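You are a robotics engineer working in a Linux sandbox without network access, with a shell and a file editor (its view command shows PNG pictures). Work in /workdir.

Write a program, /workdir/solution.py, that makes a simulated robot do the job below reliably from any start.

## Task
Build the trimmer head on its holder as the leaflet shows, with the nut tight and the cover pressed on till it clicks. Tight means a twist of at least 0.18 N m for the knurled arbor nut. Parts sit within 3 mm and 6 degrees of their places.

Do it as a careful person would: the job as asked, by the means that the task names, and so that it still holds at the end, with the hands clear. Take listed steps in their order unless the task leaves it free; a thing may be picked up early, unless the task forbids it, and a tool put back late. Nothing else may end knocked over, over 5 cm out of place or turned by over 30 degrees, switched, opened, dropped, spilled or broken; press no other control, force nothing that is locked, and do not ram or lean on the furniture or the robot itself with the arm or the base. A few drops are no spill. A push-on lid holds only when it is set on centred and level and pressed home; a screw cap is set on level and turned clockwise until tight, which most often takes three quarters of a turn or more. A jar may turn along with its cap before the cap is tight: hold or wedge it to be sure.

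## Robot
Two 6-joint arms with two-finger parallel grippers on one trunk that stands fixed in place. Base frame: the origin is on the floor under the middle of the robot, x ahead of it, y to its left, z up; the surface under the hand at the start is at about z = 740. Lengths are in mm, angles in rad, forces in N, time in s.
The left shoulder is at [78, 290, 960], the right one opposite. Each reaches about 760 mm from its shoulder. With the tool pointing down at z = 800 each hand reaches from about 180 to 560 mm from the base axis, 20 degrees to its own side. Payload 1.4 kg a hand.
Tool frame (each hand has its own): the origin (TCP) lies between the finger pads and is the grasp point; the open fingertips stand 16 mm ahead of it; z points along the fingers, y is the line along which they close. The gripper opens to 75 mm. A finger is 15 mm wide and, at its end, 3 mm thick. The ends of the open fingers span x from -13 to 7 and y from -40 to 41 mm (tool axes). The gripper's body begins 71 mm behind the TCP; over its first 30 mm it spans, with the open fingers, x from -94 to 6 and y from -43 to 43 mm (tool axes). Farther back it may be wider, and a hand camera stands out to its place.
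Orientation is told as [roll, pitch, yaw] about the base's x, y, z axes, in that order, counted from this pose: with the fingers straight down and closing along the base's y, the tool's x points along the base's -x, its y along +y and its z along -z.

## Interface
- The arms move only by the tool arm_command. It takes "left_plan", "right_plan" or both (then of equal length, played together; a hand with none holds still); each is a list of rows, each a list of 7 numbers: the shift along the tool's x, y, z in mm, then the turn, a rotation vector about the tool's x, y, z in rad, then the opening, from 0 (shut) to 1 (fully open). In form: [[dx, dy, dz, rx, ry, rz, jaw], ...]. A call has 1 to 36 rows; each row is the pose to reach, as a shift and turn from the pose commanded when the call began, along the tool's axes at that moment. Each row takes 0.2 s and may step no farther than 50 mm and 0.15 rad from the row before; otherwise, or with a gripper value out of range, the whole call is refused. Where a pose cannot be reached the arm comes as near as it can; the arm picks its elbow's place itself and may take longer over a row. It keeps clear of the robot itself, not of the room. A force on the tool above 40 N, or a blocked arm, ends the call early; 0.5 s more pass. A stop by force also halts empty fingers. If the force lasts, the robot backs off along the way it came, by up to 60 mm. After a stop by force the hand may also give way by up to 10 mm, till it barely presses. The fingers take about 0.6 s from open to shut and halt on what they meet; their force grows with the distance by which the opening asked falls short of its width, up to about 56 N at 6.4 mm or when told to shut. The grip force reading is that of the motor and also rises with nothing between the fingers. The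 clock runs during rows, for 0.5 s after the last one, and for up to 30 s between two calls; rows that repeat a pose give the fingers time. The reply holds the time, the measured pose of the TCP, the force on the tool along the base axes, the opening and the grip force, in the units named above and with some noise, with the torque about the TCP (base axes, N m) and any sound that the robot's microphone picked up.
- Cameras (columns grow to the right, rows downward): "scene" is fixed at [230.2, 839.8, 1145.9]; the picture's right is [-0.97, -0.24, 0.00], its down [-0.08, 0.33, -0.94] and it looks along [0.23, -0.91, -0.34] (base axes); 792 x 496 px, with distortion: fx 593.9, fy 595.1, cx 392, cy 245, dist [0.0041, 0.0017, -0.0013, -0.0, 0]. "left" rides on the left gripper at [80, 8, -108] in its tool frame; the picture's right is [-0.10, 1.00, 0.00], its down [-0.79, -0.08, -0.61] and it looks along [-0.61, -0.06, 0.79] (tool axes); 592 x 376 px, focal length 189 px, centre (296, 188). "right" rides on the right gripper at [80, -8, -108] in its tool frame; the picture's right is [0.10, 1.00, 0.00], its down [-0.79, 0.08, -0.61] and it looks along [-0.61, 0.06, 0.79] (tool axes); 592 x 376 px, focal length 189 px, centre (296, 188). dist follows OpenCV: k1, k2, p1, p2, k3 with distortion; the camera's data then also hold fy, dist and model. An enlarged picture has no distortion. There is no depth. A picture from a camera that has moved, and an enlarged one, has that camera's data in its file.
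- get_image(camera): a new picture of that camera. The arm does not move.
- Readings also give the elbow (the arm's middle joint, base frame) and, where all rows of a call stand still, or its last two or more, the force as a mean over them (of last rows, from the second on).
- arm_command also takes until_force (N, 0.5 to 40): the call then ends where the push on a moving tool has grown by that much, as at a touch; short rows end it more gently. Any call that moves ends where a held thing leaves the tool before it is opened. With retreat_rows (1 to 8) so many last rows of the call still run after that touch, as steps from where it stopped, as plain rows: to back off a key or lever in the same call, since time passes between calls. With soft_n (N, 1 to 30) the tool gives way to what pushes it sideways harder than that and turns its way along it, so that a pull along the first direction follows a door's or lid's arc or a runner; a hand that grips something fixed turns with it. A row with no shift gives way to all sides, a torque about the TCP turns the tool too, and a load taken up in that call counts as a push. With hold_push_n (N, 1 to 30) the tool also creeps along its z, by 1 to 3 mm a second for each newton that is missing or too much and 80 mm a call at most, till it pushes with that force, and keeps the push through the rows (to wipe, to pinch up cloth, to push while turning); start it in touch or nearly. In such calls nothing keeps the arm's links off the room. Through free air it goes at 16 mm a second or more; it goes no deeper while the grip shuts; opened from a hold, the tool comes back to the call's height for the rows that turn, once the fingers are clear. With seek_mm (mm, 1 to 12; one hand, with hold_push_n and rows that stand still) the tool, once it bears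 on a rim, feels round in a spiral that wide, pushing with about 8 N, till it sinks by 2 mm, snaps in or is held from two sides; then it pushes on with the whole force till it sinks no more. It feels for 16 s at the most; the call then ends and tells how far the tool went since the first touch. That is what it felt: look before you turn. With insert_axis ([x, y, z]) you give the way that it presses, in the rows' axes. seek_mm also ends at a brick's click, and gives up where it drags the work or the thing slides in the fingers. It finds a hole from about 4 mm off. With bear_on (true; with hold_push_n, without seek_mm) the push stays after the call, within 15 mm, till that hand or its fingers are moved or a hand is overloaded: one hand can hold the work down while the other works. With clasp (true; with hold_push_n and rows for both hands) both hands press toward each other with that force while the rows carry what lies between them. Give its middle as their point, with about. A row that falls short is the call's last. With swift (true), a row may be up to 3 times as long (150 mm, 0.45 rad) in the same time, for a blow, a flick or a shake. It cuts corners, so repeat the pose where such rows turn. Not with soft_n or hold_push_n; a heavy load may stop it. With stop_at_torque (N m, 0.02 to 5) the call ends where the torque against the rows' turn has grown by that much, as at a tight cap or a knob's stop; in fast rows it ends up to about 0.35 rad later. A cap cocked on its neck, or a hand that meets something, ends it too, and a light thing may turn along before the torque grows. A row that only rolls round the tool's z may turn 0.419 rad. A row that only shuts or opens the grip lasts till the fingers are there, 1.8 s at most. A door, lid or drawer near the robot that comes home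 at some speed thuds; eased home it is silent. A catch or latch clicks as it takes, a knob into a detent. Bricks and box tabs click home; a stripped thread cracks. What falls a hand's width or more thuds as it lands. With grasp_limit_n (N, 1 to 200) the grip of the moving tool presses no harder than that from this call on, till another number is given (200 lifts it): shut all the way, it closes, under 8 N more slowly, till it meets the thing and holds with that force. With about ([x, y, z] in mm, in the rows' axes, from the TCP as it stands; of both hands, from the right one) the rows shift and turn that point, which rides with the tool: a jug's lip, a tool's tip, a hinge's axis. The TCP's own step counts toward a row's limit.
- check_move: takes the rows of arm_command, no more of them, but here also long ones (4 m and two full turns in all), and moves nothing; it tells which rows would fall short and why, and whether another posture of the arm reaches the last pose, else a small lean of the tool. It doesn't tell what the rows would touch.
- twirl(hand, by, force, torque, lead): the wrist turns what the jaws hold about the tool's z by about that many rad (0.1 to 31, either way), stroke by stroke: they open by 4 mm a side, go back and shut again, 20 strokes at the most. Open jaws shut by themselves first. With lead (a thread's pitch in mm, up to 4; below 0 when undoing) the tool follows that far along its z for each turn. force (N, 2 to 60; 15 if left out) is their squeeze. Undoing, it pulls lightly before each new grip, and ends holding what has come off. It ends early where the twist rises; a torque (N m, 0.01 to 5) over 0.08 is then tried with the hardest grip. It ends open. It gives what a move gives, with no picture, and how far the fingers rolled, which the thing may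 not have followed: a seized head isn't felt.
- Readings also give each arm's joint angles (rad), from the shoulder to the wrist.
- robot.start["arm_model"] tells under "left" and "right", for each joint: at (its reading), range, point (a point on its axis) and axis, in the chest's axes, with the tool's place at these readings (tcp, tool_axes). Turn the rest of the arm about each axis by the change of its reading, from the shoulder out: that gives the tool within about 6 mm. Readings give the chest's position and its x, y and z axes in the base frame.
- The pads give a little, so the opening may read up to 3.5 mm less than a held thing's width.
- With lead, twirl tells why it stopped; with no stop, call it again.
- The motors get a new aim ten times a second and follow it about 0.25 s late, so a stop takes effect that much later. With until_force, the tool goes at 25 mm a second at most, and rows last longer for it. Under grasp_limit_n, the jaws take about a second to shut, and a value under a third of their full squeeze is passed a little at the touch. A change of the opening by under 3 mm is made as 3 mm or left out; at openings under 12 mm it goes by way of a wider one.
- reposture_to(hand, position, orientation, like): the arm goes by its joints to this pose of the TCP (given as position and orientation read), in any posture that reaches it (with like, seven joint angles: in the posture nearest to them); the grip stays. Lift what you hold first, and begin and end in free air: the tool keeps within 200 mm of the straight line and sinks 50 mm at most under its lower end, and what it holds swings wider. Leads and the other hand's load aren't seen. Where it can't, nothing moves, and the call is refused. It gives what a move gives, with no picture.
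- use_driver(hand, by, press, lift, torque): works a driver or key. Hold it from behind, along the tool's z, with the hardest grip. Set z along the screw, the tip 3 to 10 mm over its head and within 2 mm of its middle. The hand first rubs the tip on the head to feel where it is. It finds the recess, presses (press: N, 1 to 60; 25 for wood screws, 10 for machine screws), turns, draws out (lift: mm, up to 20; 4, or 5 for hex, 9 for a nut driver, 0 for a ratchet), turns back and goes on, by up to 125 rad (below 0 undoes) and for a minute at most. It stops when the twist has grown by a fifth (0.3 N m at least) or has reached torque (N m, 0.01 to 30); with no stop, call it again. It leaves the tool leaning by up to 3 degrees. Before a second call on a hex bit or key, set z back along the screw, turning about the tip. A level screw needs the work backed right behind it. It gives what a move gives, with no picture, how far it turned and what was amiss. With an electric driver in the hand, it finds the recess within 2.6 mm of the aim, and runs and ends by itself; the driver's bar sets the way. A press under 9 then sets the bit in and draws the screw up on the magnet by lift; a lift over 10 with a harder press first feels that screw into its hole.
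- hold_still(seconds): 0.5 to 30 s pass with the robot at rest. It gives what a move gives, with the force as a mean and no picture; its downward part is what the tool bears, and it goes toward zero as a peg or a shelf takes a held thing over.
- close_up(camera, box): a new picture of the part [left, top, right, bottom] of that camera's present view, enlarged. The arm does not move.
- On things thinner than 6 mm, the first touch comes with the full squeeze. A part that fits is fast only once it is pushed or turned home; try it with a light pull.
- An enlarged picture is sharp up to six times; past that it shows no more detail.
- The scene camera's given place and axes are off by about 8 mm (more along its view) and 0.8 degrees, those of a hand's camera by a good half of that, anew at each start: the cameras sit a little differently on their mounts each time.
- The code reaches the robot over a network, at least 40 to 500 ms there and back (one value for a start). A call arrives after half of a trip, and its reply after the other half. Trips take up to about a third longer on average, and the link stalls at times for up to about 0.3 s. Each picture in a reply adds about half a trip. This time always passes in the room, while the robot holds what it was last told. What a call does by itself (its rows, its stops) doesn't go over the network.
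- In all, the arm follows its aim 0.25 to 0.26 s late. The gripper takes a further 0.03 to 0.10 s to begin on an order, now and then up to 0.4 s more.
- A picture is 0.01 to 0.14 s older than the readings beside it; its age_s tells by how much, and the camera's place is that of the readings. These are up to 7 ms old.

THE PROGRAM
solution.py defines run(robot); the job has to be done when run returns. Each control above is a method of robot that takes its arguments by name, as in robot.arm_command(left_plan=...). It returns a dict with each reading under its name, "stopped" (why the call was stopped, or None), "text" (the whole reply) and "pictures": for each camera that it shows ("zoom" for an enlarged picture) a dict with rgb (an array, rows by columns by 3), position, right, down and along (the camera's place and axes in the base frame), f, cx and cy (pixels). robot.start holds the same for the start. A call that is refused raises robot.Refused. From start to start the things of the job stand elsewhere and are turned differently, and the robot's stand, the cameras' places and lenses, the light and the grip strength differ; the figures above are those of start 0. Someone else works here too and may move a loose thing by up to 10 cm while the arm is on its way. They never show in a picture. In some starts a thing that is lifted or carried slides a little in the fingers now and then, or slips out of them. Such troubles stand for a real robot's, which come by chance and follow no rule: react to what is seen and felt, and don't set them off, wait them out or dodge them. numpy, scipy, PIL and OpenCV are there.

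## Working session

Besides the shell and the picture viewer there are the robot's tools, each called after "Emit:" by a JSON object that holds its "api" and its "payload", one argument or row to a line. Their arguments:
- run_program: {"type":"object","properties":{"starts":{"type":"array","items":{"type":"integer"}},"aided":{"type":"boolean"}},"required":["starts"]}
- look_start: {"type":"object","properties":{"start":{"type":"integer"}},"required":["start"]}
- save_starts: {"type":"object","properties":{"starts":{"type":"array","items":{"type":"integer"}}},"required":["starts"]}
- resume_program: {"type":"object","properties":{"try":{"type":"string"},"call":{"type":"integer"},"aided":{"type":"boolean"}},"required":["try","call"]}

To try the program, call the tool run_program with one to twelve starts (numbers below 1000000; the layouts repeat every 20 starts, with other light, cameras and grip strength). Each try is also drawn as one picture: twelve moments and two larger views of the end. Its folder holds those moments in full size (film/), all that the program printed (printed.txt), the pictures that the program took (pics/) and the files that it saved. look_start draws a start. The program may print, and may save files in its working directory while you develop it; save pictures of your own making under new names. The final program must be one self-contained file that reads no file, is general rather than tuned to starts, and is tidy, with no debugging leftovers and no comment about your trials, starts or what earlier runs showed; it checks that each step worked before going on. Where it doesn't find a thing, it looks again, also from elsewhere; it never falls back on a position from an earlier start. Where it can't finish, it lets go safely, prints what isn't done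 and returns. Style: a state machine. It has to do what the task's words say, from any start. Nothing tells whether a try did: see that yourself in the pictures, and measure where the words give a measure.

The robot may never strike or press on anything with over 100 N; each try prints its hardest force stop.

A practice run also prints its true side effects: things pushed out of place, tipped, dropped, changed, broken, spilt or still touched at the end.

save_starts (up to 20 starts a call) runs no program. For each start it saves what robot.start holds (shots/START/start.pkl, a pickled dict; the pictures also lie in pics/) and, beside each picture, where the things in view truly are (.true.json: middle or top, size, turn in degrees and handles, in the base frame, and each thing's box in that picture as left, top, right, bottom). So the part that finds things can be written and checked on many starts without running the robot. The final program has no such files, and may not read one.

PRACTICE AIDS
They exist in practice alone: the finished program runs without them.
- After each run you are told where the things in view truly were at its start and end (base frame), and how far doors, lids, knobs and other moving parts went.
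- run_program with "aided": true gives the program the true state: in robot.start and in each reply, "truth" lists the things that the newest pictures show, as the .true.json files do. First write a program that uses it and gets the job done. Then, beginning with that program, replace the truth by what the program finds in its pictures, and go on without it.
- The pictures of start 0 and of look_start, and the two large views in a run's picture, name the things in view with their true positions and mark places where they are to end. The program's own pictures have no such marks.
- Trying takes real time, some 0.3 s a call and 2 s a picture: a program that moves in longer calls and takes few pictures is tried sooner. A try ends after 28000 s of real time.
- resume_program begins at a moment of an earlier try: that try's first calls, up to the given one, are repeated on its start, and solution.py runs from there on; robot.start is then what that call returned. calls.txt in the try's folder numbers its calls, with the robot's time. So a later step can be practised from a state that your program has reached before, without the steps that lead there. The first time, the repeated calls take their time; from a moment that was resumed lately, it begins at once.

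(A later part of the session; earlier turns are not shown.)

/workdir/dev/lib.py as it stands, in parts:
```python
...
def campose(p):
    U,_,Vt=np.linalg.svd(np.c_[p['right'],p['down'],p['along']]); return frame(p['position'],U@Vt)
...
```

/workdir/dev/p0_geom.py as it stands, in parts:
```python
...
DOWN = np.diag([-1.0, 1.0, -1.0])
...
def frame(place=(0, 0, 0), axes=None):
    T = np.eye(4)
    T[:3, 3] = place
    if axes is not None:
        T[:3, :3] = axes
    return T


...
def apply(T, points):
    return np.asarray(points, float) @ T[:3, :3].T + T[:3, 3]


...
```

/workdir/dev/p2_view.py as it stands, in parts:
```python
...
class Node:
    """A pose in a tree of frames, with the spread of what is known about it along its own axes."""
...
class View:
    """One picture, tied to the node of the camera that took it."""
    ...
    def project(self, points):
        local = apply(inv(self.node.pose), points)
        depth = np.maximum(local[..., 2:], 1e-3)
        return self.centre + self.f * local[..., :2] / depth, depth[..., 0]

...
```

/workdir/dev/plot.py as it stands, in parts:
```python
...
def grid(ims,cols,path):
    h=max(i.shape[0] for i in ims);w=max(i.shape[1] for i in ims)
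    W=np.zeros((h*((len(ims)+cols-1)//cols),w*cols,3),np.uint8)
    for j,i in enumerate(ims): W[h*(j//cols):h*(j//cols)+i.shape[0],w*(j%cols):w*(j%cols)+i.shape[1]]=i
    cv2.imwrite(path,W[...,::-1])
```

```bash
cd /workdir/dev; cat p2_view.py lib.py
```

```text
# ---------------------------------------------------------------- fitting shapes to pictures


class Node:
    """A pose in a tree of frames, with the spread of what is known about it along its own axes."""

    def __init__(self, local, spread=None, parent=None, shape=None):
        self.parent, self.shape = parent, shape
        self.believe(local, spread)

    def believe(self, local, spread=None):
        """Take this pose as the prior; spread is (x, y, z in mm, then three angles in degrees)."""
        self.local, self.prior = local.copy(), local.copy()
        self.spread = None if spread is None else np.maximum(spread, 1e-3) * np.repeat([1, DEG], 3)

    @property
    def pose(self):
        return self.local if self.parent is None else self.parent.pose @ self.local

    def chain(self):
        return [self] + (self.parent.chain() if self.parent else [])


class View:
    """One picture, tied to the node of the camera that took it."""

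    def __init__(self, picture, node):
        self.node, self.rgb = node, np.asarray(picture["rgb"])
        self.f, self.centre = picture["f"], np.array([picture["cx"], picture["cy"]]) - 0.5
        self.size = np.array(self.rgb.shape[1::-1])
        self.tones = np.sqrt(self.rgb.astype(np.float32) + 6) * 16
        self.levels = {}

    def project(self, points):
        local = apply(inv(self.node.pose), points)
        depth = np.maximum(local[..., 2:], 1e-3)
        return self.centre + self.f * local[..., :2] / depth, depth[..., 0]

    def within(self, pixels, border=0.0):
        return np.all((pixels >= border) & (pixels <= self.size - 1 - border), axis=-1)

    def smoothed(self, blur):
        if blur not in self.levels:
            self.levels[blur] = cv2.GaussianBlur(self.tones, (0, 0), blur)
        return self.levels[blur]

    def outline(self, thing, others=(), step=4.0, limit=500):
        """The visible edge points of a thing in its own frame, and their normals in the picture."""
        pose, eye = thing.pose, self.node.pose[:3, 3]
        scale = self.project(apply(pose, thing.shape.middle))[1] / self.f
        spacing = max(step * scale, thing.shape.radius * 25 / limit)
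        points, along = thing.shape.contour(apply(inv(pose), eye), spacing)
        world = apply(pose, points)
        pixels, depth = self.project(world)
        tangents = (self.project(apply(pose, points + along * 0.1))[0] - pixels) * depth[:, None] / self.f * 10
        length = np.linalg.norm(tangents, axis=1)
        keep = self.within(pixels, 3) & (depth > 10) & (length > 0.25)
        for other in dict.fromkeys([thing, *others]):
            back = inv(other.pose)
            keep[keep] = ~other.shape.hides(apply(back, eye), apply(back, world[keep]))
        self.last = (thing.shape.last[0][keep], thing.shape.last[1][keep])  #DEV
        return points[keep], tangents[keep, ::-1] * [1, -1] / length[keep, None]

    def profiles(self, pixels, normals, reach, blur):
        """The strength of the edge at each offset along the normals, and those offsets."""
        step = max(0.5, blur / 2)
        offsets = np.arange(-np.ceil(reach / step) - 2, np.ceil(reach / step) + 3) * step
        line = pixels[:, None] + offsets[:, None] * normals[:, None]
        tangents = normals[:, None, ::-1] * [1, -1]
        left, middle, right = (
            cv2.remap(self.smoothed(blur), (line + tangents * k * (0.7 + blur)).astype(np.float32), None,
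                      cv2.INTER_CUBIC, borderMode=cv2.BORDER_REPLICATE) for k in (-1, 0, 1))
        mean = (left + middle + right) / 3
        across = np.linalg.norm(mean[:, 2:] - mean[:, :-2], axis=2) / (2 * step)
        along = np.linalg.norm(right - left, axis=2)[:, 1:-1] / (2 * (0.7 + blur))
        return across * across ** 2 / (across ** 2 + 4 * along ** 2 + 1e-6) * (0.6 + blur), offsets[1:-1]

    def edge_maps(self, shrink):
        """For eight directions, how much each place of the shrunken picture looks like such an edge."""
        if ("maps", shrink) not in self.levels:
            size = np.round(self.size / shrink).astype(int)
            small = cv2.GaussianBlur(cv2.resize(self.tones, size, interpolation=cv2.INTER_AREA), (0, 0), 0.6)
            gx, gy = (cv2.Sobel(small, -1, *order) / 8 for order in ((1, 0), (0, 1)))
            slopes = [np.linalg.norm(gx * np.cos(a) + gy * np.sin(a), axis=2) for a in np.arange(8) * np.pi / 8]
            maps = [edge_quality(1.4 * (slopes[k] - 1.5 * slopes[k - 4])).astype(np.float32) for k in range(8)]
            maps = [cv2.GaussianBlur(m, (0, 0), 0.7) - 0.7 * cv2.GaussianBlur(m, (0, 0), 4) for m in maps]
            self.levels["maps", shrink] = np.array(maps), size / self.size
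        return self.levels["maps", shrink]


EDGE_FLOOR, EDGE_FULL = 3.0, 12.0


def edge_quality(strength):
    excess = np.maximum(strength - EDGE_FLOOR, 0)
    return excess / (excess + EDGE_FULL)


class Match:
    """The edges found near a thing's outline in one view."""

    def __init__(self, view, thing, others, reach):
        self.view, self.thing = view, thing
        blur = 0.8 if reach < 9 else 1.4 if reach < 25 else 2.4
        self.points, self.normals = view.outline(thing, others)
        self.source = view.last  #DEV
        self.pixels = view.project(apply(thing.pose, self.points))[0]
        if not len(self.points):
            self.offsets = self.quality = np.zeros((0, 1))
            return
        strength, offsets = view.profiles(self.pixels, self.normals, reach, blur)
        before, peak, after = strength[:, :-2], strength[:, 1:-1], strength[:, 2:]
        quality = edge_quality(peak) * ((peak >= before) & (peak > after))
        fine = np.clip((before - after) / (2 * (before - 2 * peak + after) - 1e-9), -0.5, 0.5)
        best = np.argsort(-quality, axis=1)[:, :6]
        self.quality = np.take_along_axis(quality, best, 1)
        self.offsets = np.take_along_axis(offsets[1:-1] + fine * (offsets[1] - offsets[0]), best, 1)

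    def residuals(self, width):
        """Each point's distance to its likely edge, and its weight."""
        self.world = apply(self.thing.pose, self.points)
        pixels, self.depth = self.view.project(self.world)
        gaps = self.offsets - np.sum((pixels - self.pixels) * self.normals, axis=1)[:, None]
        likely = self.quality * np.exp(-0.5 * (gaps / width) ** 2)
        total = likely.sum(1)
        self.support = likely.max(1)
        return (likely * gaps).sum(1) / (total + 1e-9), total / (total + 0.25)

    def slopes(self):
        """How the residuals change with each point's place in the base frame."""
        camera = self.view.node.pose
        local = apply(inv(camera), self.world)
        inward = -np.sum(self.normals * local[:, :2], axis=1) / self.depth
        return (np.c_[self.normals, inward] * self.view.f / self.depth[:, None]) @ camera[:3, :3].T


def fit(pairs, free, others=(), reach=3.0):
    """Move the free nodes till the things' outlines lie on the edges in the views.

    pairs lists (view, thing), reach is how far off (mm) an outline may be at first, and others may
    hide the things. Returns the support of each pair (0 to 1), and leaves a covariance on the nodes."""
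    column = {node: 6 * k for k, node in enumerate(free)}
    stiffness = np.concatenate([node.spread for node in free] + [[]]) ** -2.0
    scales = [view.f / view.project(apply(thing.pose, thing.shape.middle))[1] for view, thing in pairs]
    rounds = [reach / 2.5 ** k for k in range(6) if reach / 2.5 ** k > 0.5] + [0.5]
    for span in rounds:
        spans = [np.clip(span * scale, 2.5, 60) for scale in scales]
        matches = [Match(view, thing, others, 1.3 * px) for (view, thing), px in zip(pairs, spans)]
        for part in (0.6, 0.5, 0.4, 0.3, 0.25, 0.25):
            normal = np.diag(stiffness)
            pull = -stiffness * np.concatenate([as_vector(inv(n.prior) @ n.local) for n in free] + [[]])
            for match, px in zip(matches, spans):
                width = max(px * part, 0.7)
                gaps, weights = match.residuals(width)
                weights = weights / (width ** 2 * (2 + weights.sum() / 100))
                slopes, jacobian = match.slopes(), np.zeros((len(gaps), len(pull)))
                for sign, end in ((1, match.thing), (-1, match.view.node)):
                    for node in end.chain():
                        if node in column:
                            pose = node.pose
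                            moments = np.cross(match.world - pose[:3, 3], slopes)
                            block = np.c_[slopes @ pose[:3, :3], moments @ pose[:3, :3]]
                            jacobian[:, column[node]:column[node] + 6] += sign * block
                normal += jacobian.T @ (jacobian * weights[:, None])
                pull += jacobian.T @ (gaps * weights)
            covariance = np.linalg.inv(normal)
            step = covariance @ pull
            for node, k in column.items():
                node.local = node.local @ as_frame(step[k:k + 6])
    for node, k in column.items():
        node.covariance = covariance[k:k + 6, k:k + 6]
    fit.matches = matches  #DEV
    return [float(match.support.sum() / max(len(match.support), 15)) for match in matches]


def scan(view, thing, reach, yaws=(0.0,), others=(), grain=1.0):
    """Try the thing at level offsets and turns from its pose; gives the best score and that pose."""
    start, local = thing.pose, thing.local
    scale = view.f / view.project(apply(start, thing.shape.middle))[1]
    maps, factor = view.edge_maps(max(1.0, np.round(grain * scale * 2) / 2))
    steps = np.arange(-reach, reach + grain / 2, grain)
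    offsets = np.stack(np.meshgrid(steps, steps, [0.0]), -1).reshape(-1, 3)
    best = (-1.0, start)
    for yaw in yaws:
        pose = frame(start[:3, 3], rot((0, 0, yaw)) @ start[:3, :3])
        thing.local = local @ inv(start) @ pose
        points, normals = view.outline(thing, others, step=2.0, limit=250)
        if len(points) < 8:
            continue
        kinds = np.round(np.arctan2(normals[:, 1], normals[:, 0]) * 8 / np.pi).astype(int) % 8
        pixels = view.project(apply(pose, points) + offsets[:, None])[0]
        u, v = np.moveaxis((np.clip(pixels, 0, view.size - 1) + 0.5) * factor, -1, 0).astype(int)
        scores = (maps[kinds, v, u] * view.within(pixels)).mean(1)
        if scores.max() > best[0]:
            best = (float(scores.max()), frame(offsets[scores.argmax()]) @ pose)
    thing.local = local
    return best


import pickle, glob, json, os
D=os.path.dirname(os.path.abspath(__file__))
for f in ('p0_geom.py','p1_mesh.py','p2_view.py'): exec(compile(open(D+'/'+f).read(),f,'exec'))
np.set_printoptions(precision=2,suppress=True,linewidth=200)
from plot import *
def campose(p):
    U,_,Vt=np.linalg.svd(np.c_[p['right'],p['down'],p['along']]); return frame(p['position'],U@Vt)
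def load_run(d):
    log=pickle.load(open(d+'/log.pkl','rb'))
    files=[f for f in sorted(glob.glob(d+'/pics/*.png')) if '/000_' not in f]
    k=0
    for i,(name,kw,r,pics) in enumerate(log):
        for c,p in pics.items():
            if i==0: f=d+f'/pics/000_{c}.png'
            else: f=files[k];k+=1
            p['file']=f
    return log
def rgb(p):
    if 'rgb' not in p: p['rgb']=cv2.imread(p['file'])[...,::-1].copy()
    return p
def draw(view,things,others=(),z=1,crop=False,step=4):
    im=cv2.resize(view.rgb,None,fx=z,fy=z,interpolation=cv2.INTER_CUBIC)
    allp=[]
    for k,t in enumerate(things):
        pts,n=view.outline(t,others,step=step)
        px=(view.project(apply(t.pose,pts))[0]+0.5)*z-0.5
        allp.append(px)
        for u,v in np.round(px).astype(int): im[max(v-(z>1),0):v+1,max(u-(z>1),0):u+1]=[(0,255,0),(255,0,0),(0,255,255),(255,255,0)][k%4]
    if crop and len(allp[0]):
        a=np.maximum(allp[0].min(0)-25,0).astype(int);b=(allp[0].max(0)+25).astype(int)
        im=im[a[1]:b[1],a[0]:b[0]]
    return im
```

```bash
cd /workdir/dev; cat shapes_par.py kin0.py base.py; cat t6.py
```

```text
import numpy as np
from lib import *
P=dict(
holder=dict(px=55,py=65,pz=6,pc=1.2,bx=28,by=32,bz=24,bc=3,rr=26,rz=32,cz=35,cr=22,tz=48,kx=6.5,ky=9.5,kz=55,kc=1.5,ar=4.1,az=69,ox=44,oy=54,oh=13,orr=5.4,wr=6.75,lz0=9.3,lz1=20.3,ly=28),
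cup=dict(r=28,h=13,ri=12,t=3),
housing=dict(r=48,h=38,t=3,fl=4,po=47.5,pi=42.5,pw=17.4,sw=6.4,sz=16,ph=38,hx=10,hy=7,ch=1,p0=3),
eyelet=dict(x=4.3,y=10,h=21.5,t=1.3,cy=5.8,ct=21.5,hr=2.7,hz=10.3,bo=0.7),
spring=dict(r=10.6,ri=8.5,h=22.5),
spool=dict(r=38.5,t=3,z1=23,z2=26,lr=34.6,kr=20,kz=54,kt=17,h=60),
nut=dict(r=13.6,z=16,br=7.8,bz=21.5,bt=6.75,h=23),
cover=dict(r=54.5,z=10,cr=27,ci=21,h=21,iz=7),
)
def holder(p):
    S=[bevelled(p['px'],p['py'],0,p['pz'],p['pc'],70),bevelled(p['bx'],p['by'],p['pz']-1,p['bz'],p['bc'],70),
       lathe([(p['rr'],p['bz']),(p['rr'],p['rz']),(p['cr'],p['cz']),(p['cr'],p['tz'])],crease=30),
       bevelled(p['kx'],p['ky'],p['tz']-2,p['kz'],p['kc'],70),
       lathe([(p['ar'],p['kz']),(p['ar'],p['az'])],16),
       placed(prism(oblong((p['lz1']-p['lz0'])/2,p['ly']),0,0.2),shift(-p['bx'],0,(p['lz1']+p['lz0'])/2)@turn(y=-np.pi/2)),
       placed(lathe([(17,10),(17,80),(14,80),(14,118)],12,crease=None),shift(0,0,22)@turn(y=82*DEG))]
    for sx in (1,-1):
        for sy in (1,-1):
            T=shift(sx*p['ox'],sy*p['oy'])
            S+=[placed(lathe([(p['wr'],p['pz']),(p['wr'],p['pz']+1)],16),T),placed(lathe([(p['orr'],p['pz']+1),(p['orr'],p['oh'])],6),T@turn(z=p.get('oa',0)))]
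    return S
def cup(p):
    return [lathe([(p['r'],0),(p['r'],p['h']),(p['ri'],p['h']),(p['ri'],p['h']-p['t']),(25,p['h']-p['t']),(25,0)],closed=True)]
def housing(p):
    r,ri=p['r'],p['r']-p['t']
    a0=np.arcsin(p['pw']/r)-0.02
    wall=loft([np.array([(ri,0,p['fl']),(ri,0,p['h']),(r,0,p['h']),(r,0,p['fl'])])@rot((0,0,a)).T for a in np.linspace(a0,np.pi-a0,13)])
    wall=loft([np.array([(ri,0,0),(ri,0,p['h']),(r,0,p['h']),(r,0,0)])@rot((0,0,a)).T for a in np.linspace(a0,np.pi-a0,13)])
    hole=oblong(p['hx'],p['hy'],2.0)
    ang=np.arctan2(hole[:,1],hole[:,0]); big=np.c_[np.cos(ang),np.sin(ang)]*22
    floor=loft([np.c_[big,np.full(8,0)],np.c_[big,np.full(8,p['fl'])],np.c_[hole,np.full(8,p['fl'])],np.c_[hole,np.full(8,0)]],closed=True,crease=60)
    floor=(floor[0],floor[1][32:48],60)
    floor=loft([np.c_[big,np.full(8,p['fl'])],np.c_[hole,np.full(8,p['fl'])],np.c_[hole,np.full(8,0)],np.c_[big,np.full(8,0)]],closed=True,crease=60)
    floor=(floor[0],floor[1][:48],60)
    disc=lathe([(r-0.3,0),(r-0.3,p['fl']),(14,p['fl']),(14,0)],closed=True,crease=None)
    X=shift(p['pi'])@frame(axes=np.array([[0,0,1],[1,0,0],[0,1,0]]))
    ear=np.array([(p['sw'],p['sz']),(p['pw'],p['sz']),(p['pw'],p['ph']),(p['sw']+p['ch'],p['ph']),(p['sw'],p['ph']-2*p['ch'])])
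    th=p['po']-p['pi']
    side=[wall,placed(prism(ear,0,th,50),X),placed(prism((ear*[-1,1])[::-1],0,th,50),X),placed(prism(oblong(p['pw'],(p['sz']-p['p0'])/2)+[0,(p['sz']+p['p0'])/2],0,th),X)]
    return [floor,disc]+side+[placed(s,turn(z=np.pi)) for s in side]
def eyelet(p):
    fl=[placed(prism(oblong(p['t']/2,p['y']),0,p['h']),shift(s*(p['x']-p['t']/2))) for s in (1,-1)]
    return fl+[prism(oblong(p['x']-p['t'],p['cy']),0.5,p['ct'])]+[placed(lathe([(p['hr'],-p['x']-p['bo']),(p['hr'],p['x']+p['bo'])],12),shift(z=p['hz'])@turn(y=np.pi/2))]
def spring(p):
    return [lathe([(p['r'],0),(p['r'],p['h']),(p['ri'],p['h']),(p['ri'],0)],24,closed=True)]
def spool(p):
    return [lathe([(p['r'],0),(p['r'],p['t']),(p['lr'],p['t']),(p['lr'],p['z1']),(p['r'],p['z1']),(p['r'],p['z2']),(p['kr'],p['z2']),(p['kr'],p['kz']),(p['kt'],p['h'])],crease=45)]
def nut(p):
    return [lathe([(p['r'],0),(p['r'],p['z']),(p['br'],p['z']),(p['br'],p['bz']),(p['bt'],p['h'])],24,crease=45)]
def cover(p):
    return [lathe([(p['r'],0),(p['r'],p['z']),(p['cr'],p['z']),(p['cr'],p['h']),(p['ci'],p['h']),(p['ci'],p['iz']),(50,p['iz']),(50,0)],closed=True)]
MAKE=dict(holder=holder,cup=cup,housing=housing,eyelet=eyelet,spring=spring,spool=spool,nut=nut,cover=cover)
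NAMES={'guard cup':'cup','spool housing':'housing','line eyelet':'eyelet','spool spring':'spring','wound spool':'spool','knurled arbor nut':'nut','spool cover':'cover'}
FZ=[16,11,-6,-25,-45,-62]
P['finger']=dict(z0=16,z1=11,z2=-6,n0=6,n1=6.5,n2=6.3,n3=6,n4=5.8,n5=5.5,f0=4,f1=-5,f2=-18,f3=-33,f4=-49,f5=-63,w0=2,w1=3.2,w2=7,w3=15,w4=24,w5=32,t1=2.5,t2=5,t3=8,t4=10,t5=12,o2=5,o3=3,o4=1,o5=-1)
def finger(p,side=1):
    rings=[]
    for k in range(5,-1,-1):
        z=p.get(f'z{k}',FZ[k]); n=p[f'n{k}']; f=p[f'f{k}']; w=p[f'w{k}']; t=p.get(f't{k}',w); o=p.get(f'o{k}',n)
        r=np.array([(f,0,z),(n,0,z),(o,w,z),(f,t,z)],float)
        rings.append(r if side>0 else (r*[1,-1,1])[::-1])
    return [loft(rings,crease=179)]
MAKE['finger']=finger
import numpy as np
from scipy.spatial.transform import Rotation as Rot
DOWN=np.diag([-1.,1.,-1.])
def rx(a): c,s=np.cos(a),np.sin(a); return np.array([[1,0,0],[0,c,-s],[0,s,c]])
def ry(a): c,s=np.cos(a),np.sin(a); return np.array([[c,0,s],[0,1,0],[-s,0,c]])
def rz(a): c,s=np.cos(a),np.sin(a); return np.array([[c,-s,0],[s,c,0],[0,0,1]])
LO=np.array([-2.58,-1.536,0.035,-1.536,0.035,-2.059]);HI=np.array([3.02,2.059,3.054,1.536,3.107,2.059])
def ik(h,p,R):
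    s=1 if h=='left' else -1
    w=p-R@np.array([44,0,166.3])-np.array([60,300*s,960])
    az=np.arctan2(w[1],w[0])
    M=rz(-az)@R@DOWN
    th=np.arctan2(M[0,2],M[2,2]); b=-np.arcsin(M[1,2]); c=np.arctan2(M[1,0],M[1,1])
    r=np.hypot(w[0],w[1])-20+74*np.sin(th); z=w[2]+74*np.cos(th)
    L1,L2=264,np.hypot(245,60)
    d=np.hypot(r,z)
    if d>L1+L2: return None
    q2=np.arctan2(r,z)-np.arccos((L1*L1+d*d-L2*L2)/(2*L1*d))
    e=np.pi-np.arccos((L1*L1+L2*L2-d*d)/(2*L1*L2))
    q3=e+np.arctan2(60,245)
    return np.array([-s*az,q2,q3,np.pi+th-q2-q3,np.pi/2+s*b,s*c])
def tool(yaw,lean): return rz(np.radians(yaw))@ry(-np.radians(lean))@DOWN
def margin(h,p,R):
    q=ik(h,np.array(p,float),R)
    if q is None: return -1
    return min((q-LO).min(),(HI-q).min())
def fk(h,q):
    s=1 if h=='left' else -1
    az=-s*q[0]; th=q[1]+q[2]+q[3]-np.pi; e=q[1]+q[2]-np.pi/2
    r=20+264*np.sin(q[1])+245*np.cos(e)+60*np.sin(e)-74*np.sin(th)
    z=264*np.cos(q[1])-245*np.sin(e)+60*np.cos(e)-74*np.cos(th)
    R=rz(az)@ry(th)@rx(s*(q[4]-np.pi/2))@rz(s*q[5])@DOWN
    return np.array([60+r*np.cos(az),300*s+r*np.sin(az),960+z])+R@np.array([44,0,166.3]),R
import pickle, time
class Log:
    def __init__(s,robot):
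        s.robot=robot; s.log=[]; s.last=robot.start
        s.cmd={h:s.pose(h) for h in ('left','right')}
        s.add('start',{},robot.start)
    def add(s,name,k,r):
        s.log.append((name,k,{a:b for a,b in r.items() if a!='pictures'},{c:{a:b for a,b in p.items() if a!='rgb'} for c,p in r.get('pictures',{}).items()}))
    def pose(s,h):
        return np.array(s.last[h+'_position']), Rot.from_euler('xyz',s.last[h+'_orientation']).as_matrix()@DOWN
    def call(s,name,**k):
        r=getattr(s.robot,name)(**k); s.add(name,k,r)
        if 'left_position' in r: s.last=r
        return r
    def go(s,h,p,R,jaw=1.0,step=30,hold=1,show=True,**kw):
        p=np.array(p,float)
        if margin(h,p,R)<0.02: print('unreachable',h,p); return None
        p0,Rc=s.cmd[h]
        d=Rc.T@(p-p0); w=Rot.from_matrix(Rc.T@R).as_rotvec()
        n=int(max(1,np.ceil(np.linalg.norm(d)/step),np.ceil(np.linalg.norm(w)/0.12)))
        rows=[list(d*(i+1)/n)+list(w*(i+1)/n)+[jaw] for i in range(n)]
        rows+= [rows[-1]]*hold
        r=s.call('arm_command',**{h+'_plan':[[float(x) for x in q] for q in rows]},**kw)
        s.cmd[h]=(p,R)
        pm,Rm=s.pose(h)
        if show: print(len(s.log)-1,h,p,'err',np.round(pm-p,1),np.round(np.degrees(Rot.from_matrix(Rm@R.T).as_rotvec()),2),r[h+'_wrist_force'],r[h+'_torque'],r['stopped'], [l for l in r['text'].split('\n') if 'reach' in l])
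        return r
    def zoom(s,cam,pic,X,z):
        d=np.array(X)-pic['position']; u=pic['cx']+pic['f']*(d@pic['right'])/(d@pic['along']); v=pic['cy']+pic['f']*(d@pic['down'])/(d@pic['along'])
        H,W=pic['rgb'].shape[:2]
        if d@pic['along']<0 or not(0<u<W and 0<v<H): return
        w,h=W/z/2,H/z/2
        u=np.clip(u,w,W-w);v=np.clip(v,h,H-h)
        return s.call('close_up',camera=cam,box=[float(u-w),float(v-h),float(u+w),float(v+h)])
    def save(s): pickle.dump(s.log,open('log.pkl','wb'))
from shapefit import *
P={'finger':sp.P['finger']}
import sys
def tcp(r,h): return frame(r[h+'_position'],Rotation.from_euler('xyz',r[h+'_orientation']).as_matrix()@DOWN)
SH=Shape(sp.finger(P['finger']))
SC=pickle.load(open('scenecams.pkl','rb')); CAMS={(r[0],r[2]):r for r in pickle.load(open('cams.pkl','rb'))}
pairs=[];free=[];kinds={};oth={};MO={};show=[];show2=[]
MIR=np.diag([1,-1,1,1.])
import lib
class MView(View):
    pass
def mirrored(pic):
    return dict(rgb=pic['rgb'][:,::-1].copy(),f=pic['f'],cx=pic['rgb'].shape[1]-pic['cx'],cy=pic['cy'])
# a mirrored finger is handled by a reflecting frame
for d in ['007_start5','007_start9','007_start18','007_start19']:
    log=load_run('../runs/'+d)
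    for i,(name,kw,r,pics) in enumerate(log):
        if 'left_position' in r: last=r
        if name=='get_image' and kw['camera']!='scene':
            h=kw['camera']; i0=i; M=inv(tcp(last,h))@campose(pics[h])
            if (d,h) not in MO: MO[d,h]=Node(M,[4,4,8,.45,.45,.45]); free.append(MO[d,h]); mine=[]
            g=last[h+'_finger_gap']
            fs=[Node(shift(y=g/2),shape=SH),Node(shift(y=-g/2)@MIR,shape=SH)]
            for v in (View(rgb(log[i+2][3]['zoom']),MO[d,h]),View(rgb(pics[h]),MO[d,h])):
                if g<5 or (v.f<200 and g not in(75,)): continue
                for f in fs: pairs.append((v,f)); kinds[f]='finger'; oth[f]=fs
                if d=='007_start9' and h=='left' and v.f>200: show.append((v,fs))
            if log[i+3][0]=='close_up' and (d,i) in CAMS:
                hand=Node(CAMS[d,i][5]@inv(M),[5,5,5,.5,.5,.5]); free.append(hand)
                v=View(rgb(log[i+3][3]['zoom']),Node(SC[d]))
                fs=[Node(shift(y=g/2),shape=SH,parent=hand),Node(shift(y=-g/2)@MIR,shape=SH,parent=hand)]
                for f in fs: pairs.append((v,f)); kinds[f]='finger'; oth[f]=fs
                show2.append((v,fs))
joint(pairs,free,kinds,P,freeze={'finger':['z0','n0']},others=lambda v,t:oth[t],reaches=(8,8,5,5,3,2,1,0.6),sig=0.7)
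for k,n in MO.items(): print(k,as_vector(inv(n.prior)@n.local)/np.repeat([1,DEG],3),np.sqrt(np.diag(n.local[:1,:1]*0+1))*0)
pickle.dump((P,{k:n.local for k,n in MO.items()}),open('finger.pkl','wb'))
tile([draw(v,fs,fs) for v,fs in show[:4:3]]+[draw(v,fs,fs) for v,fs in show2[:14:2]],3,530,340)
```

```bash
cd /workdir/dev; cat shapefit.py exp5.py exp4.py plot.py; cat t7.py; ls ../runs/008_start1/pics ../runs/007_start9/pics | head -150
```

```text
from lib import *
import shapes_par as sp
def joint(pairs,free,kinds,Pm,freeze={},others=lambda v,t:(),reaches=(2,1,0.6,0.5),sig=1.0):
    """kinds: thing->kind"""
    names=[(k,a) for k in sorted(set(kinds.values())) for a in Pm[k] if a not in freeze.get(k,())and freeze.get(k)!='all']
    col={n:6*i for i,n in enumerate(free)}; N=6*len(free); P0={n:Pm[n[0]][n[1]] for n in names}
    st=np.r_[np.concatenate([n.spread for n in free])**-2.,np.full(len(names),sig**-2.)]
    verts=lambda k,p:np.concatenate([s[0] for s in sp.MAKE[k](p)])
    for span in reaches:
        SH={k:Shape(sp.MAKE[k](Pm[k])) for k in set(kinds.values())}
        for t,k in kinds.items(): t.shape=SH[k]
        spans=[np.clip(span*v.f/v.project(apply(t.pose,t.shape.middle))[1],2.5,60) for v,t in pairs]
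        ms=[Match(v,t,others(v,t),1.3*px) for (v,t),px in zip(pairs,spans)]
        dV={(k,a):(verts(k,{**Pm[k],a:Pm[k][a]+0.01})-SH[k].vertices)/0.01 for k,a in names}
        for part in (0.6,0.5,0.4,0.3,0.25,0.25):
            V={k:verts(k,Pm[k]) for k in SH}
            A=np.diag(st); b=-st*np.r_[np.concatenate([as_vector(inv(n.prior)@n.local) for n in free]),[Pm[k][a]-P0[k,a] for k,a in names]]
            for m,px in zip(ms,spans):
                if not len(m.points): m.support=np.zeros(1); continue
                k=kinds[m.thing]; e,t=m.source
                m.points=V[k][e[:,0]]*(1-t)+V[k][e[:,1]]*t
                width=max(px*part,0.7); g,w=m.residuals(width); w=w/(width**2*(2+w.sum()/100))
                s=m.slopes(); idx=[];Js=[]
                for sign,end in ((1,m.thing),(-1,m.view.node)):
                    for n in end.chain():
                        if n in col:
                            T=n.pose; Js.append(sign*np.c_[s@T[:3,:3],np.cross(m.world-T[:3,3],s)@T[:3,:3]]); idx+=list(range(col[n],col[n]+6))
                so=s@m.thing.pose[:3,:3]
                for i,(kk,a) in enumerate(names):
                    if kk==k: d=dV[kk,a]; Js.append(np.sum(so*(d[e[:,0]]*(1-t)+d[e[:,1]]*t),1)[:,None]); idx.append(N+i)
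                J=np.concatenate(Js,1); idx=np.array(idx)
                np.add.at(A,(idx[:,None],idx[None]),J.T@(J*w[:,None])); np.add.at(b,idx,J.T@(g*w))
            C=np.linalg.inv(A); x=C@b
            for n,k in col.items(): n.local=n.local@as_frame(x[k:k+6])
            for i,(k,a) in enumerate(names): Pm[k][a]=float(Pm[k][a]+x[N+i])
    SH={k:Shape(sp.MAKE[k](Pm[k])) for k in set(kinds.values())}
    for t,k in kinds.items(): t.shape=SH[k]
    for k in SH: print(k,' '.join('%s=%.2f(%d)'%(a,Pm[k][a],100*np.sqrt(C[N+i,N+i])) for i,(kk,a) in enumerate(names) if kk==k),'sup %.2f'%np.mean([m.support.mean() for m in ms if kinds[m.thing]==k]))
def tile(ims,cols,w,h,path='/tmp/a.png'):
    grid([cv2.resize(i,None,fx=min(w/i.shape[1],h/i.shape[0]),fy=min(w/i.shape[1],h/i.shape[0]),interpolation=cv2.INTER_AREA) for i in ims],cols,path)
def run(robot):
    L=Log(robot)
    sc=robot.start['pictures']['scene']
    L.go('right',[420,-300,1200],tool(0,70),show=False)
    for yaw,jaw,lean in ((8,0.1,0),(8,1,0),(-80,0.4,0),(-40,0.4,0),(50,0.4,0),(85,.4,0),(8,.1,30)):
        p=np.array([400,330,880.]);R=tool(yaw,lean)
        L.go('left',p,R,jaw=jaw,hold=5,show=False)
        L.zoom('scene',sc,p+R@[-20,0,-22],5)
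        L.call('close_up',camera='left',box=[197,140,395,266])
    L.save()
def run(robot):
    L=Log(robot)
    truth=robot.start['truth']
    sc=robot.start['pictures']['scene']
    Hc=np.array([548,-8,770.])
    def look(h,zooms):
        pic=L.call('get_image',camera=h)['pictures'][h]
        for X,z in zooms: L.zoom(h,pic,X,z)
    L.go('left',[420,300,1200],tool(0,70),show=False); L.go('right',[420,-300,1200],tool(0,70),show=False)
    L.call('get_image',camera='scene')
    for t in truth: L.zoom('scene',sc,t['centre'],6 if t['size'][0]<70 else 4.5)
    L.zoom('scene',sc,Hc,4)
    rng=np.random.default_rng(int(truth[0]['centre'][0]))
    for h,sg in (('left',1),('right',-1)):
        n=0
        while n<9:
            p=np.array([rng.uniform(380,560),sg*rng.uniform(-60,200),rng.uniform(850,900)])
            az=np.degrees(np.arctan2(p[1]-300*sg,p[0]-60))
            R=tool(az+rng.uniform(-50,50),rng.uniform(0,40))
            c=p+R@[80,8*sg,-108]; d=R.T@(Hc-c)
            if margin(h,p,R)<0.1 or not(-0.62<d[0]/d[2]<0.0) or abs(d[1]/d[2])>0.7: continue
            if n and min(margin(h,L.cmd[h][0]+(p-L.cmd[h][0])*f,L.cmd[h][1]@Rot.from_rotvec(Rot.from_matrix(L.cmd[h][1].T@R).as_rotvec()*f).as_matrix()) for f in (.25,.5,.75))<0.05: continue
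            if n==0: L.go(h,[450,200*sg,950],tool(-15*sg,35),show=False)
            n+=1
            L.go(h,p,R,hold=4,show=False,jaw=[1,.7,.35,.13,.04,1,.5,1,0][n-1])
            look(h,[(Hc,np.clip(np.linalg.norm(d)/100,1.8,4))])
            L.call('close_up',camera=h,box=[197,140,395,266])
            if n in (1,4): L.zoom('scene',sc,p+R@[-20,0,-30],3.5)
        L.go(h,[450,200*sg,950],tool(-15*sg,35),show=False)
        L.go(h,[420,300*sg,1200],tool(0,70),show=False)
    L.save()
import numpy as np, cv2
COL=[(200,0,0),(0,150,0),(0,0,220),(200,120,0),(160,0,160),(0,160,160)]
def panel(series,title='',w=500,h=330,lines=True):
    im=np.full((h,w,3),255,np.uint8)
    X=np.concatenate([np.asarray(s[0],float) for s in series]);Y=np.concatenate([np.asarray(s[1],float) for s in series])
    x0,x1,y0,y1=X.min(),X.max()+1e-9,Y.min(),Y.max()+1e-9
    f=lambda x,y:(int(45+(x-x0)/(x1-x0)*(w-55)),int(h-22-(y-y0)/(y1-y0)*(h-42)))
    def ticks(a,b):
        s=10**np.floor(np.log10((b-a)/3)); s*= 5 if (b-a)/s>20 else 2 if (b-a)/s>9 else 1
        return np.arange(np.ceil(a/s)*s,b,s)
    for t in ticks(x0,x1): cv2.line(im,f(t,y0),f(t,y1),(220,)*3); cv2.putText(im,'%g'%round(t,6),(f(t,y0)[0]-8,h-6),0,0.4,(0,0,0))
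    for t in ticks(y0,y1): cv2.line(im,f(x0,t),f(x1,t),(220,)*3); cv2.putText(im,'%g'%round(t,6),(2,f(x0,t)[1]+4),0,0.4,(0,0,0))
    for k,s in enumerate(series):
        pts=[f(x,y) for x,y in zip(s[0],s[1])]
        for p in pts: cv2.circle(im,p,2,COL[k%6],-1)
        if lines: cv2.polylines(im,[np.array(pts)],False,COL[k%6])
    cv2.putText(im,title,(50,14),0,0.5,(0,0,0))
    return im
def grid(ims,cols,path):
    h=max(i.shape[0] for i in ims);w=max(i.shape[1] for i in ims)
    W=np.zeros((h*((len(ims)+cols-1)//cols),w*cols,3),np.uint8)
    for j,i in enumerate(ims): W[h*(j//cols):h*(j//cols)+i.shape[0],w*(j%cols):w*(j%cols)+i.shape[1]]=i
    cv2.imwrite(path,W[...,::-1])
from lib import *
log=load_run('../runs/008_start1')
ims=[]
for name,kw,r,pics in log:
    if name=='close_up' and kw['camera']=='scene': ims.append((255*(rgb(pics['zoom'])['rgb']/255.)**0.6).astype(np.uint8)); print(pics['zoom']['f'])
grid([ims[0],ims[1],ims[2],ims[3]],2,'/tmp/a.png')
../runs/007_start9/pics:
000_left.json
000_left.png
000_right.json
000_right.png
000_scene.json
000_scene.png
004_scene.json
004_scene.png
005_zoom.json
005_zoom.png
006_zoom.json
006_zoom.png
007_zoom.json
007_zoom.png
008_zoom.json
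008_zoom.png
009_zoom.json
009_zoom.png
010_zoom.json
010_zoom.png
011_zoom.json
011_zoom.png
012_zoom.json
012_zoom.png
013_zoom.json
013_zoom.png
017_left.json
017_left.png
018_zoom.json
018_zoom.png
019_zoom.json
019_zoom.png
020_zoom.json
020_zoom.png
023_left.json
023_left.png
024_zoom.json
024_zoom.png
025_zoom.json
025_zoom.png
027_left.json
027_left.png
028_zoom.json
028_zoom.png
029_zoom.json
029_zoom.png
032_left.json
032_left.png
033_zoom.json
033_zoom.png
034_zoom.json
034_zoom.png
035_zoom.json
035_zoom.png
037_left.json
037_left.png
038_zoom.json
038_zoom.png
039_zoom.json
039_zoom.png
042_left.json
042_left.png
043_zoom.json
043_zoom.png
044_zoom.json
044_zoom.png
046_left.json
046_left.png
047_zoom.json
047_zoom.png
048_zoom.json
048_zoom.png
051_left.json
051_left.png
052_zoom.json
052_zoom.png
053_zoom.json
053_zoom.png
056_left.json
056_left.png
057_zoom.json
057_zoom.png
058_zoom.json
058_zoom.png
065_right.json
065_right.png
066_zoom.json
066_zoom.png
067_zoom.json
067_zoom.png
068_zoom.json
068_zoom.png
070_right.json
070_right.png
071_zoom.json
071_zoom.png
072_zoom.json
072_zoom.png
075_right.json
075_right.png
076_zoom.json
076_zoom.png
077_zoom.json
077_zoom.png
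079_right.json
079_right.png
080_zoom.json
080_zoom.png
081_zoom.json
081_zoom.png
082_zoom.json
082_zoom.png
085_right.json
085_right.png
086_zoom.json
086_zoom.png
087_zoom.json
087_zoom.png
089_right.json
089_right.png
090_zoom.json
090_zoom.png
092_zoom.json
092_zoom.png
094_right.json
094_right.png
095_zoom.json
095_zoom.png
096_zoom.json
096_zoom.png
099_right.json
099_right.png
100_zoom.json
100_zoom.png
101_zoom.json
101_zoom.png
103_right.json
103_right.png
104_zoom.json
104_zoom.png
105_zoom.json
105_zoom.png

../runs/008_start1/pics:
000_left.json
000_left.png
000_right.json
000_right.png
000_scene.json
```

View /workdir/start0/pics/000_scene.png

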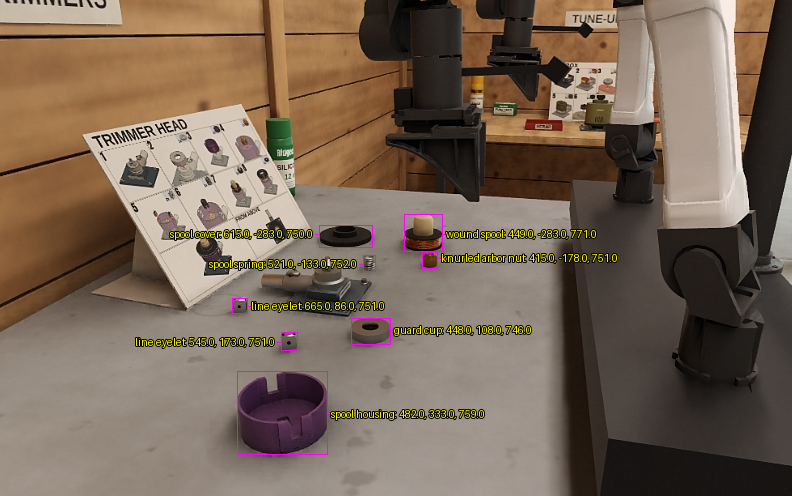

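```bash
cd /workdir; ls runs/002_start3/pics runs/003_start3/pics | head -60; cd dev; python t7.py; ls ../pics | head
```

```text
runs/002_start3/pics:
000_left.json
000_left.png
000_right.json
000_right.png
000_scene.json
000_scene.png
001_zoom.json
001_zoom.png
002_zoom.json
002_zoom.png
003_zoom.json
003_zoom.png
004_zoom.json
004_zoom.png
005_zoom.json
005_zoom.png
006_zoom.json
006_zoom.png
007_zoom.json
007_zoom.png
008_zoom.json
008_zoom.png
009_zoom.json
009_zoom.png
010_zoom.json
010_zoom.png

runs/003_start3/pics:
000_left.json
000_left.png
000_right.json
000_right.png
000_scene.json
000_scene.png
003_left.json
003_left.png
004_zoom.json
004_zoom.png
007_left.json
007_left.png
008_zoom.json
008_zoom.png
009_zoom.json
009_zoom.png
066_left.json
066_left.png
067_zoom.json
067_zoom.png
068_zoom.json
068_zoom.png
3327.2
3327.2
3327.2
3327.2
3329.0
3327.2
3327.2
```

View /tmp/a.png

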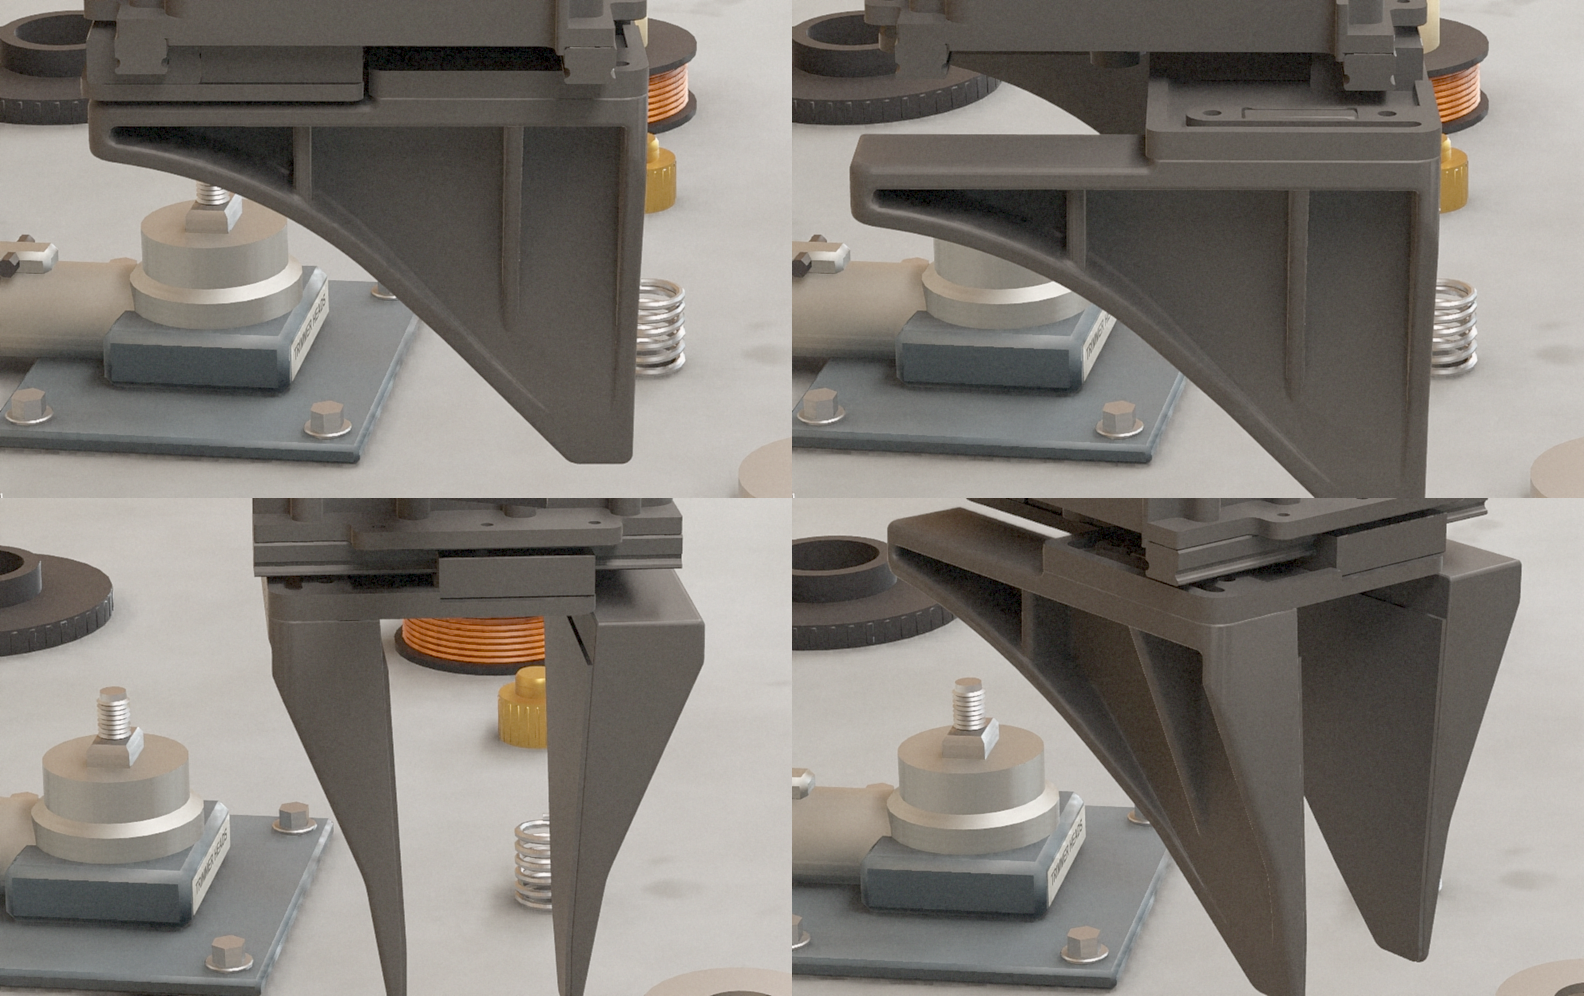

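```bash
cd /workdir; python mont.py /tmp/a.png 4 0.5 runs/002_start3/pics/0{01,02,03,04,05,06,07,08,09,10}_zoom.png; cat mont.py; cat dev/exp1.py | head -40
```

```text
import sys
from PIL import Image
def mont(files,out,cols=2,scale=1.0):
    ims=[Image.open(f).convert('RGB') for f in files]
    w=int(max(i.width for i in ims)*scale);h=int(max(i.height for i in ims)*scale)
    W=Image.new('RGB',(w*cols,h*((len(ims)+cols-1)//cols)))
    for j,i in enumerate(ims):
        W.paste(i.resize((int(i.width*scale),int(i.height*scale)),Image.LANCZOS),(w*(j%cols),h*(j//cols)))
    W.save(out)
if __name__=='__main__':
    mont(sys.argv[4:],sys.argv[1],int(sys.argv[2]),float(sys.argv[3]))
def run(robot):
    L=Log(robot)
    truth=robot.start['truth']
    sc=robot.start['pictures']['scene']
    Hc=np.array([550,-8,775.])
    def look(h,zooms):
        pic=L.call('get_image',camera=h)['pictures'][h]
        for X,z in zooms: L.zoom(h,pic,X,z)
    L.go('left',[300,330,985],tool(0,0)); L.go('right',[300,-330,985],tool(0,0))
    L.call('get_image',camera='scene')
    for t in truth: L.zoom('scene',sc,t['centre'],6 if t['size'][0]<90 else 4.5)
    L.zoom('scene',sc,Hc,4.5); L.zoom('scene',sc,Hc+[0,0,10],6)
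    T={}
    for t in truth: T.setdefault(t['name'],[]).append(np.array(t['centre']))
    for h,sg in (('left',1),('right',-1)):
        names=['guard cup','spool housing','line eyelet'] if h=='left' else ['spool spring','wound spool','knurled arbor nut','spool cover']
        for X,dist,z in [(Hc,100,2)]+[(x,70 if n in ('spool housing','wound spool','spool cover') else 45,2.2 if n in ('spool housing','wound spool','spool cover') else 4) for n in names for x in T[n]]:
            az=np.degrees(np.arctan2(X[1]-300*sg,X[0]-60))
            for dy in ((0,-40,40) if X is Hc else (0,)):
                for lean in range(0,60,5):
                    R=tool(az+dy,lean)
                    p=X-R[:,2]*dist-R[:,0]*(-10)
                    p[2]=max(p[2],835)
                    if margin(h,p,R)>0.1: break
                up=L.cmd[h][0].copy(); 
                if up[2]<870:
                    L.go(h,up-L.cmd[h][1][:,2]*40,L.cmd[h][1])
                L.go(h,p,R,hold=2)
                look(h,[(X,z)]+([(X,3.5)] if X is Hc else []))
        L.go(h,L.cmd[h][0]-L.cmd[h][1][:,2]*60,L.cmd[h][1])
        L.go(h,[300,330*sg,985],tool(0,0))
    L.save()
```

View /tmp/a.png

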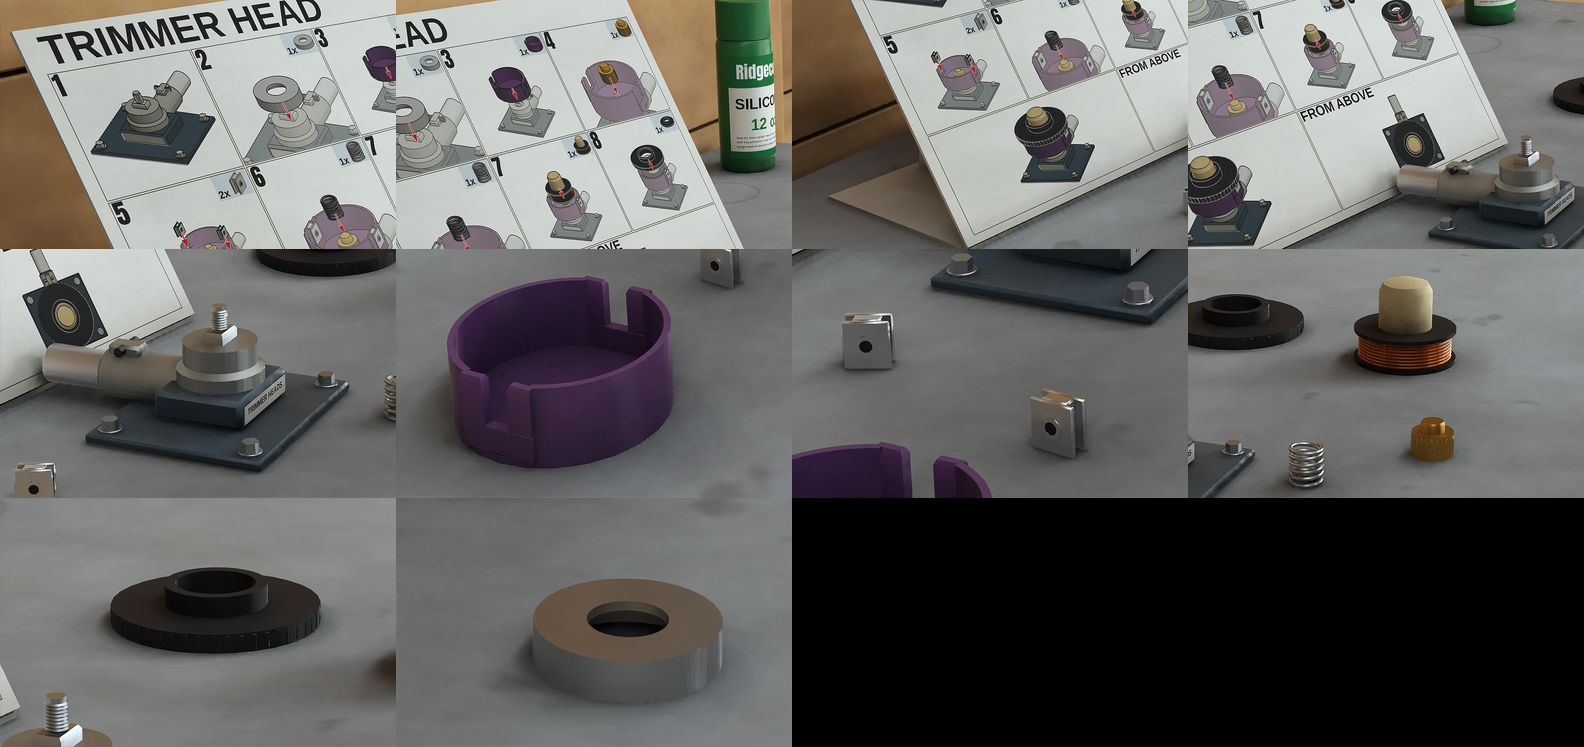

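```bash
cd /workdir/dev; cat > t8.py <<'E'
from lib import *
ims=[]
for s,h in ((0,'left'),(3,'left'),(1,'left'),(2,'right'),(5,'right'),(6,'right'),(7,'left'),(4,'left')):
    r=pickle.load(open(f'../shots/{s}/start.pkl','rb')); p=r['pictures']['scene']
    h='left' if p['position'][1]>0 else 'right'
    v=View(p,Node(campose(p)))
    T=frame(r[h+'_position'],Rotation.from_euler('xyz',r[h+'_orientation']).as_matrix()@DOWN)
    z=3
    im=cv2.resize((255*(v.rgb/255.)**0.6).astype(np.uint8),None,fx=z,fy=z,interpolation=cv2.INTER_CUBIC)
    P=lambda x,zz:tuple(((v.project(apply(T,[x,0,zz]))[0]+.5)*z).astype(int).tolist())
    for x in range(-100,121,20):
        for zz in range(-200,21,20): cv2.circle(im,P(x,zz),2,(0,255,0) if x and zz else (255,0,0),-1)
    cv2.circle(im,P(80,-108),5,(0,255,255),1)
    c=np.array([P(-110,30),P(130,-210),P(-110,-210),P(130,30)]);a=np.maximum(c.min(0),0);b=c.max(0)
    print(s,h,p['position'],a,b)
    if (b-a).min()>350: ims.append(im[a[1]:b[1],a[0]:b[0]])
grid(ims[:3],3,'/tmp/a.png')
E
python t8.py
```

```text
0 left [ 230.2  839.8 1145.9] [1163    0] [1848  624]
3 left [ 119.9  844.7 1142.2] [1144    0] [1831  680]
1 left [ 318.4  933.3 1137.5] [1178    0] [1822  609]
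2 left [ 206.6 1135.5 1393.2] [1174  226] [1665  701]
5 right [ 198.5 -777.8 1184. ] [334   0] [1182  778]
6 right [ 263.9 -832.6 1259.5] [330  10] [1047  675]
7 left [ 184.2  754.8 1098.7] [1227    0] [2123  738]
4 left [ 150.9  760.9 1188.8] [1194    0] [1922  636]
```

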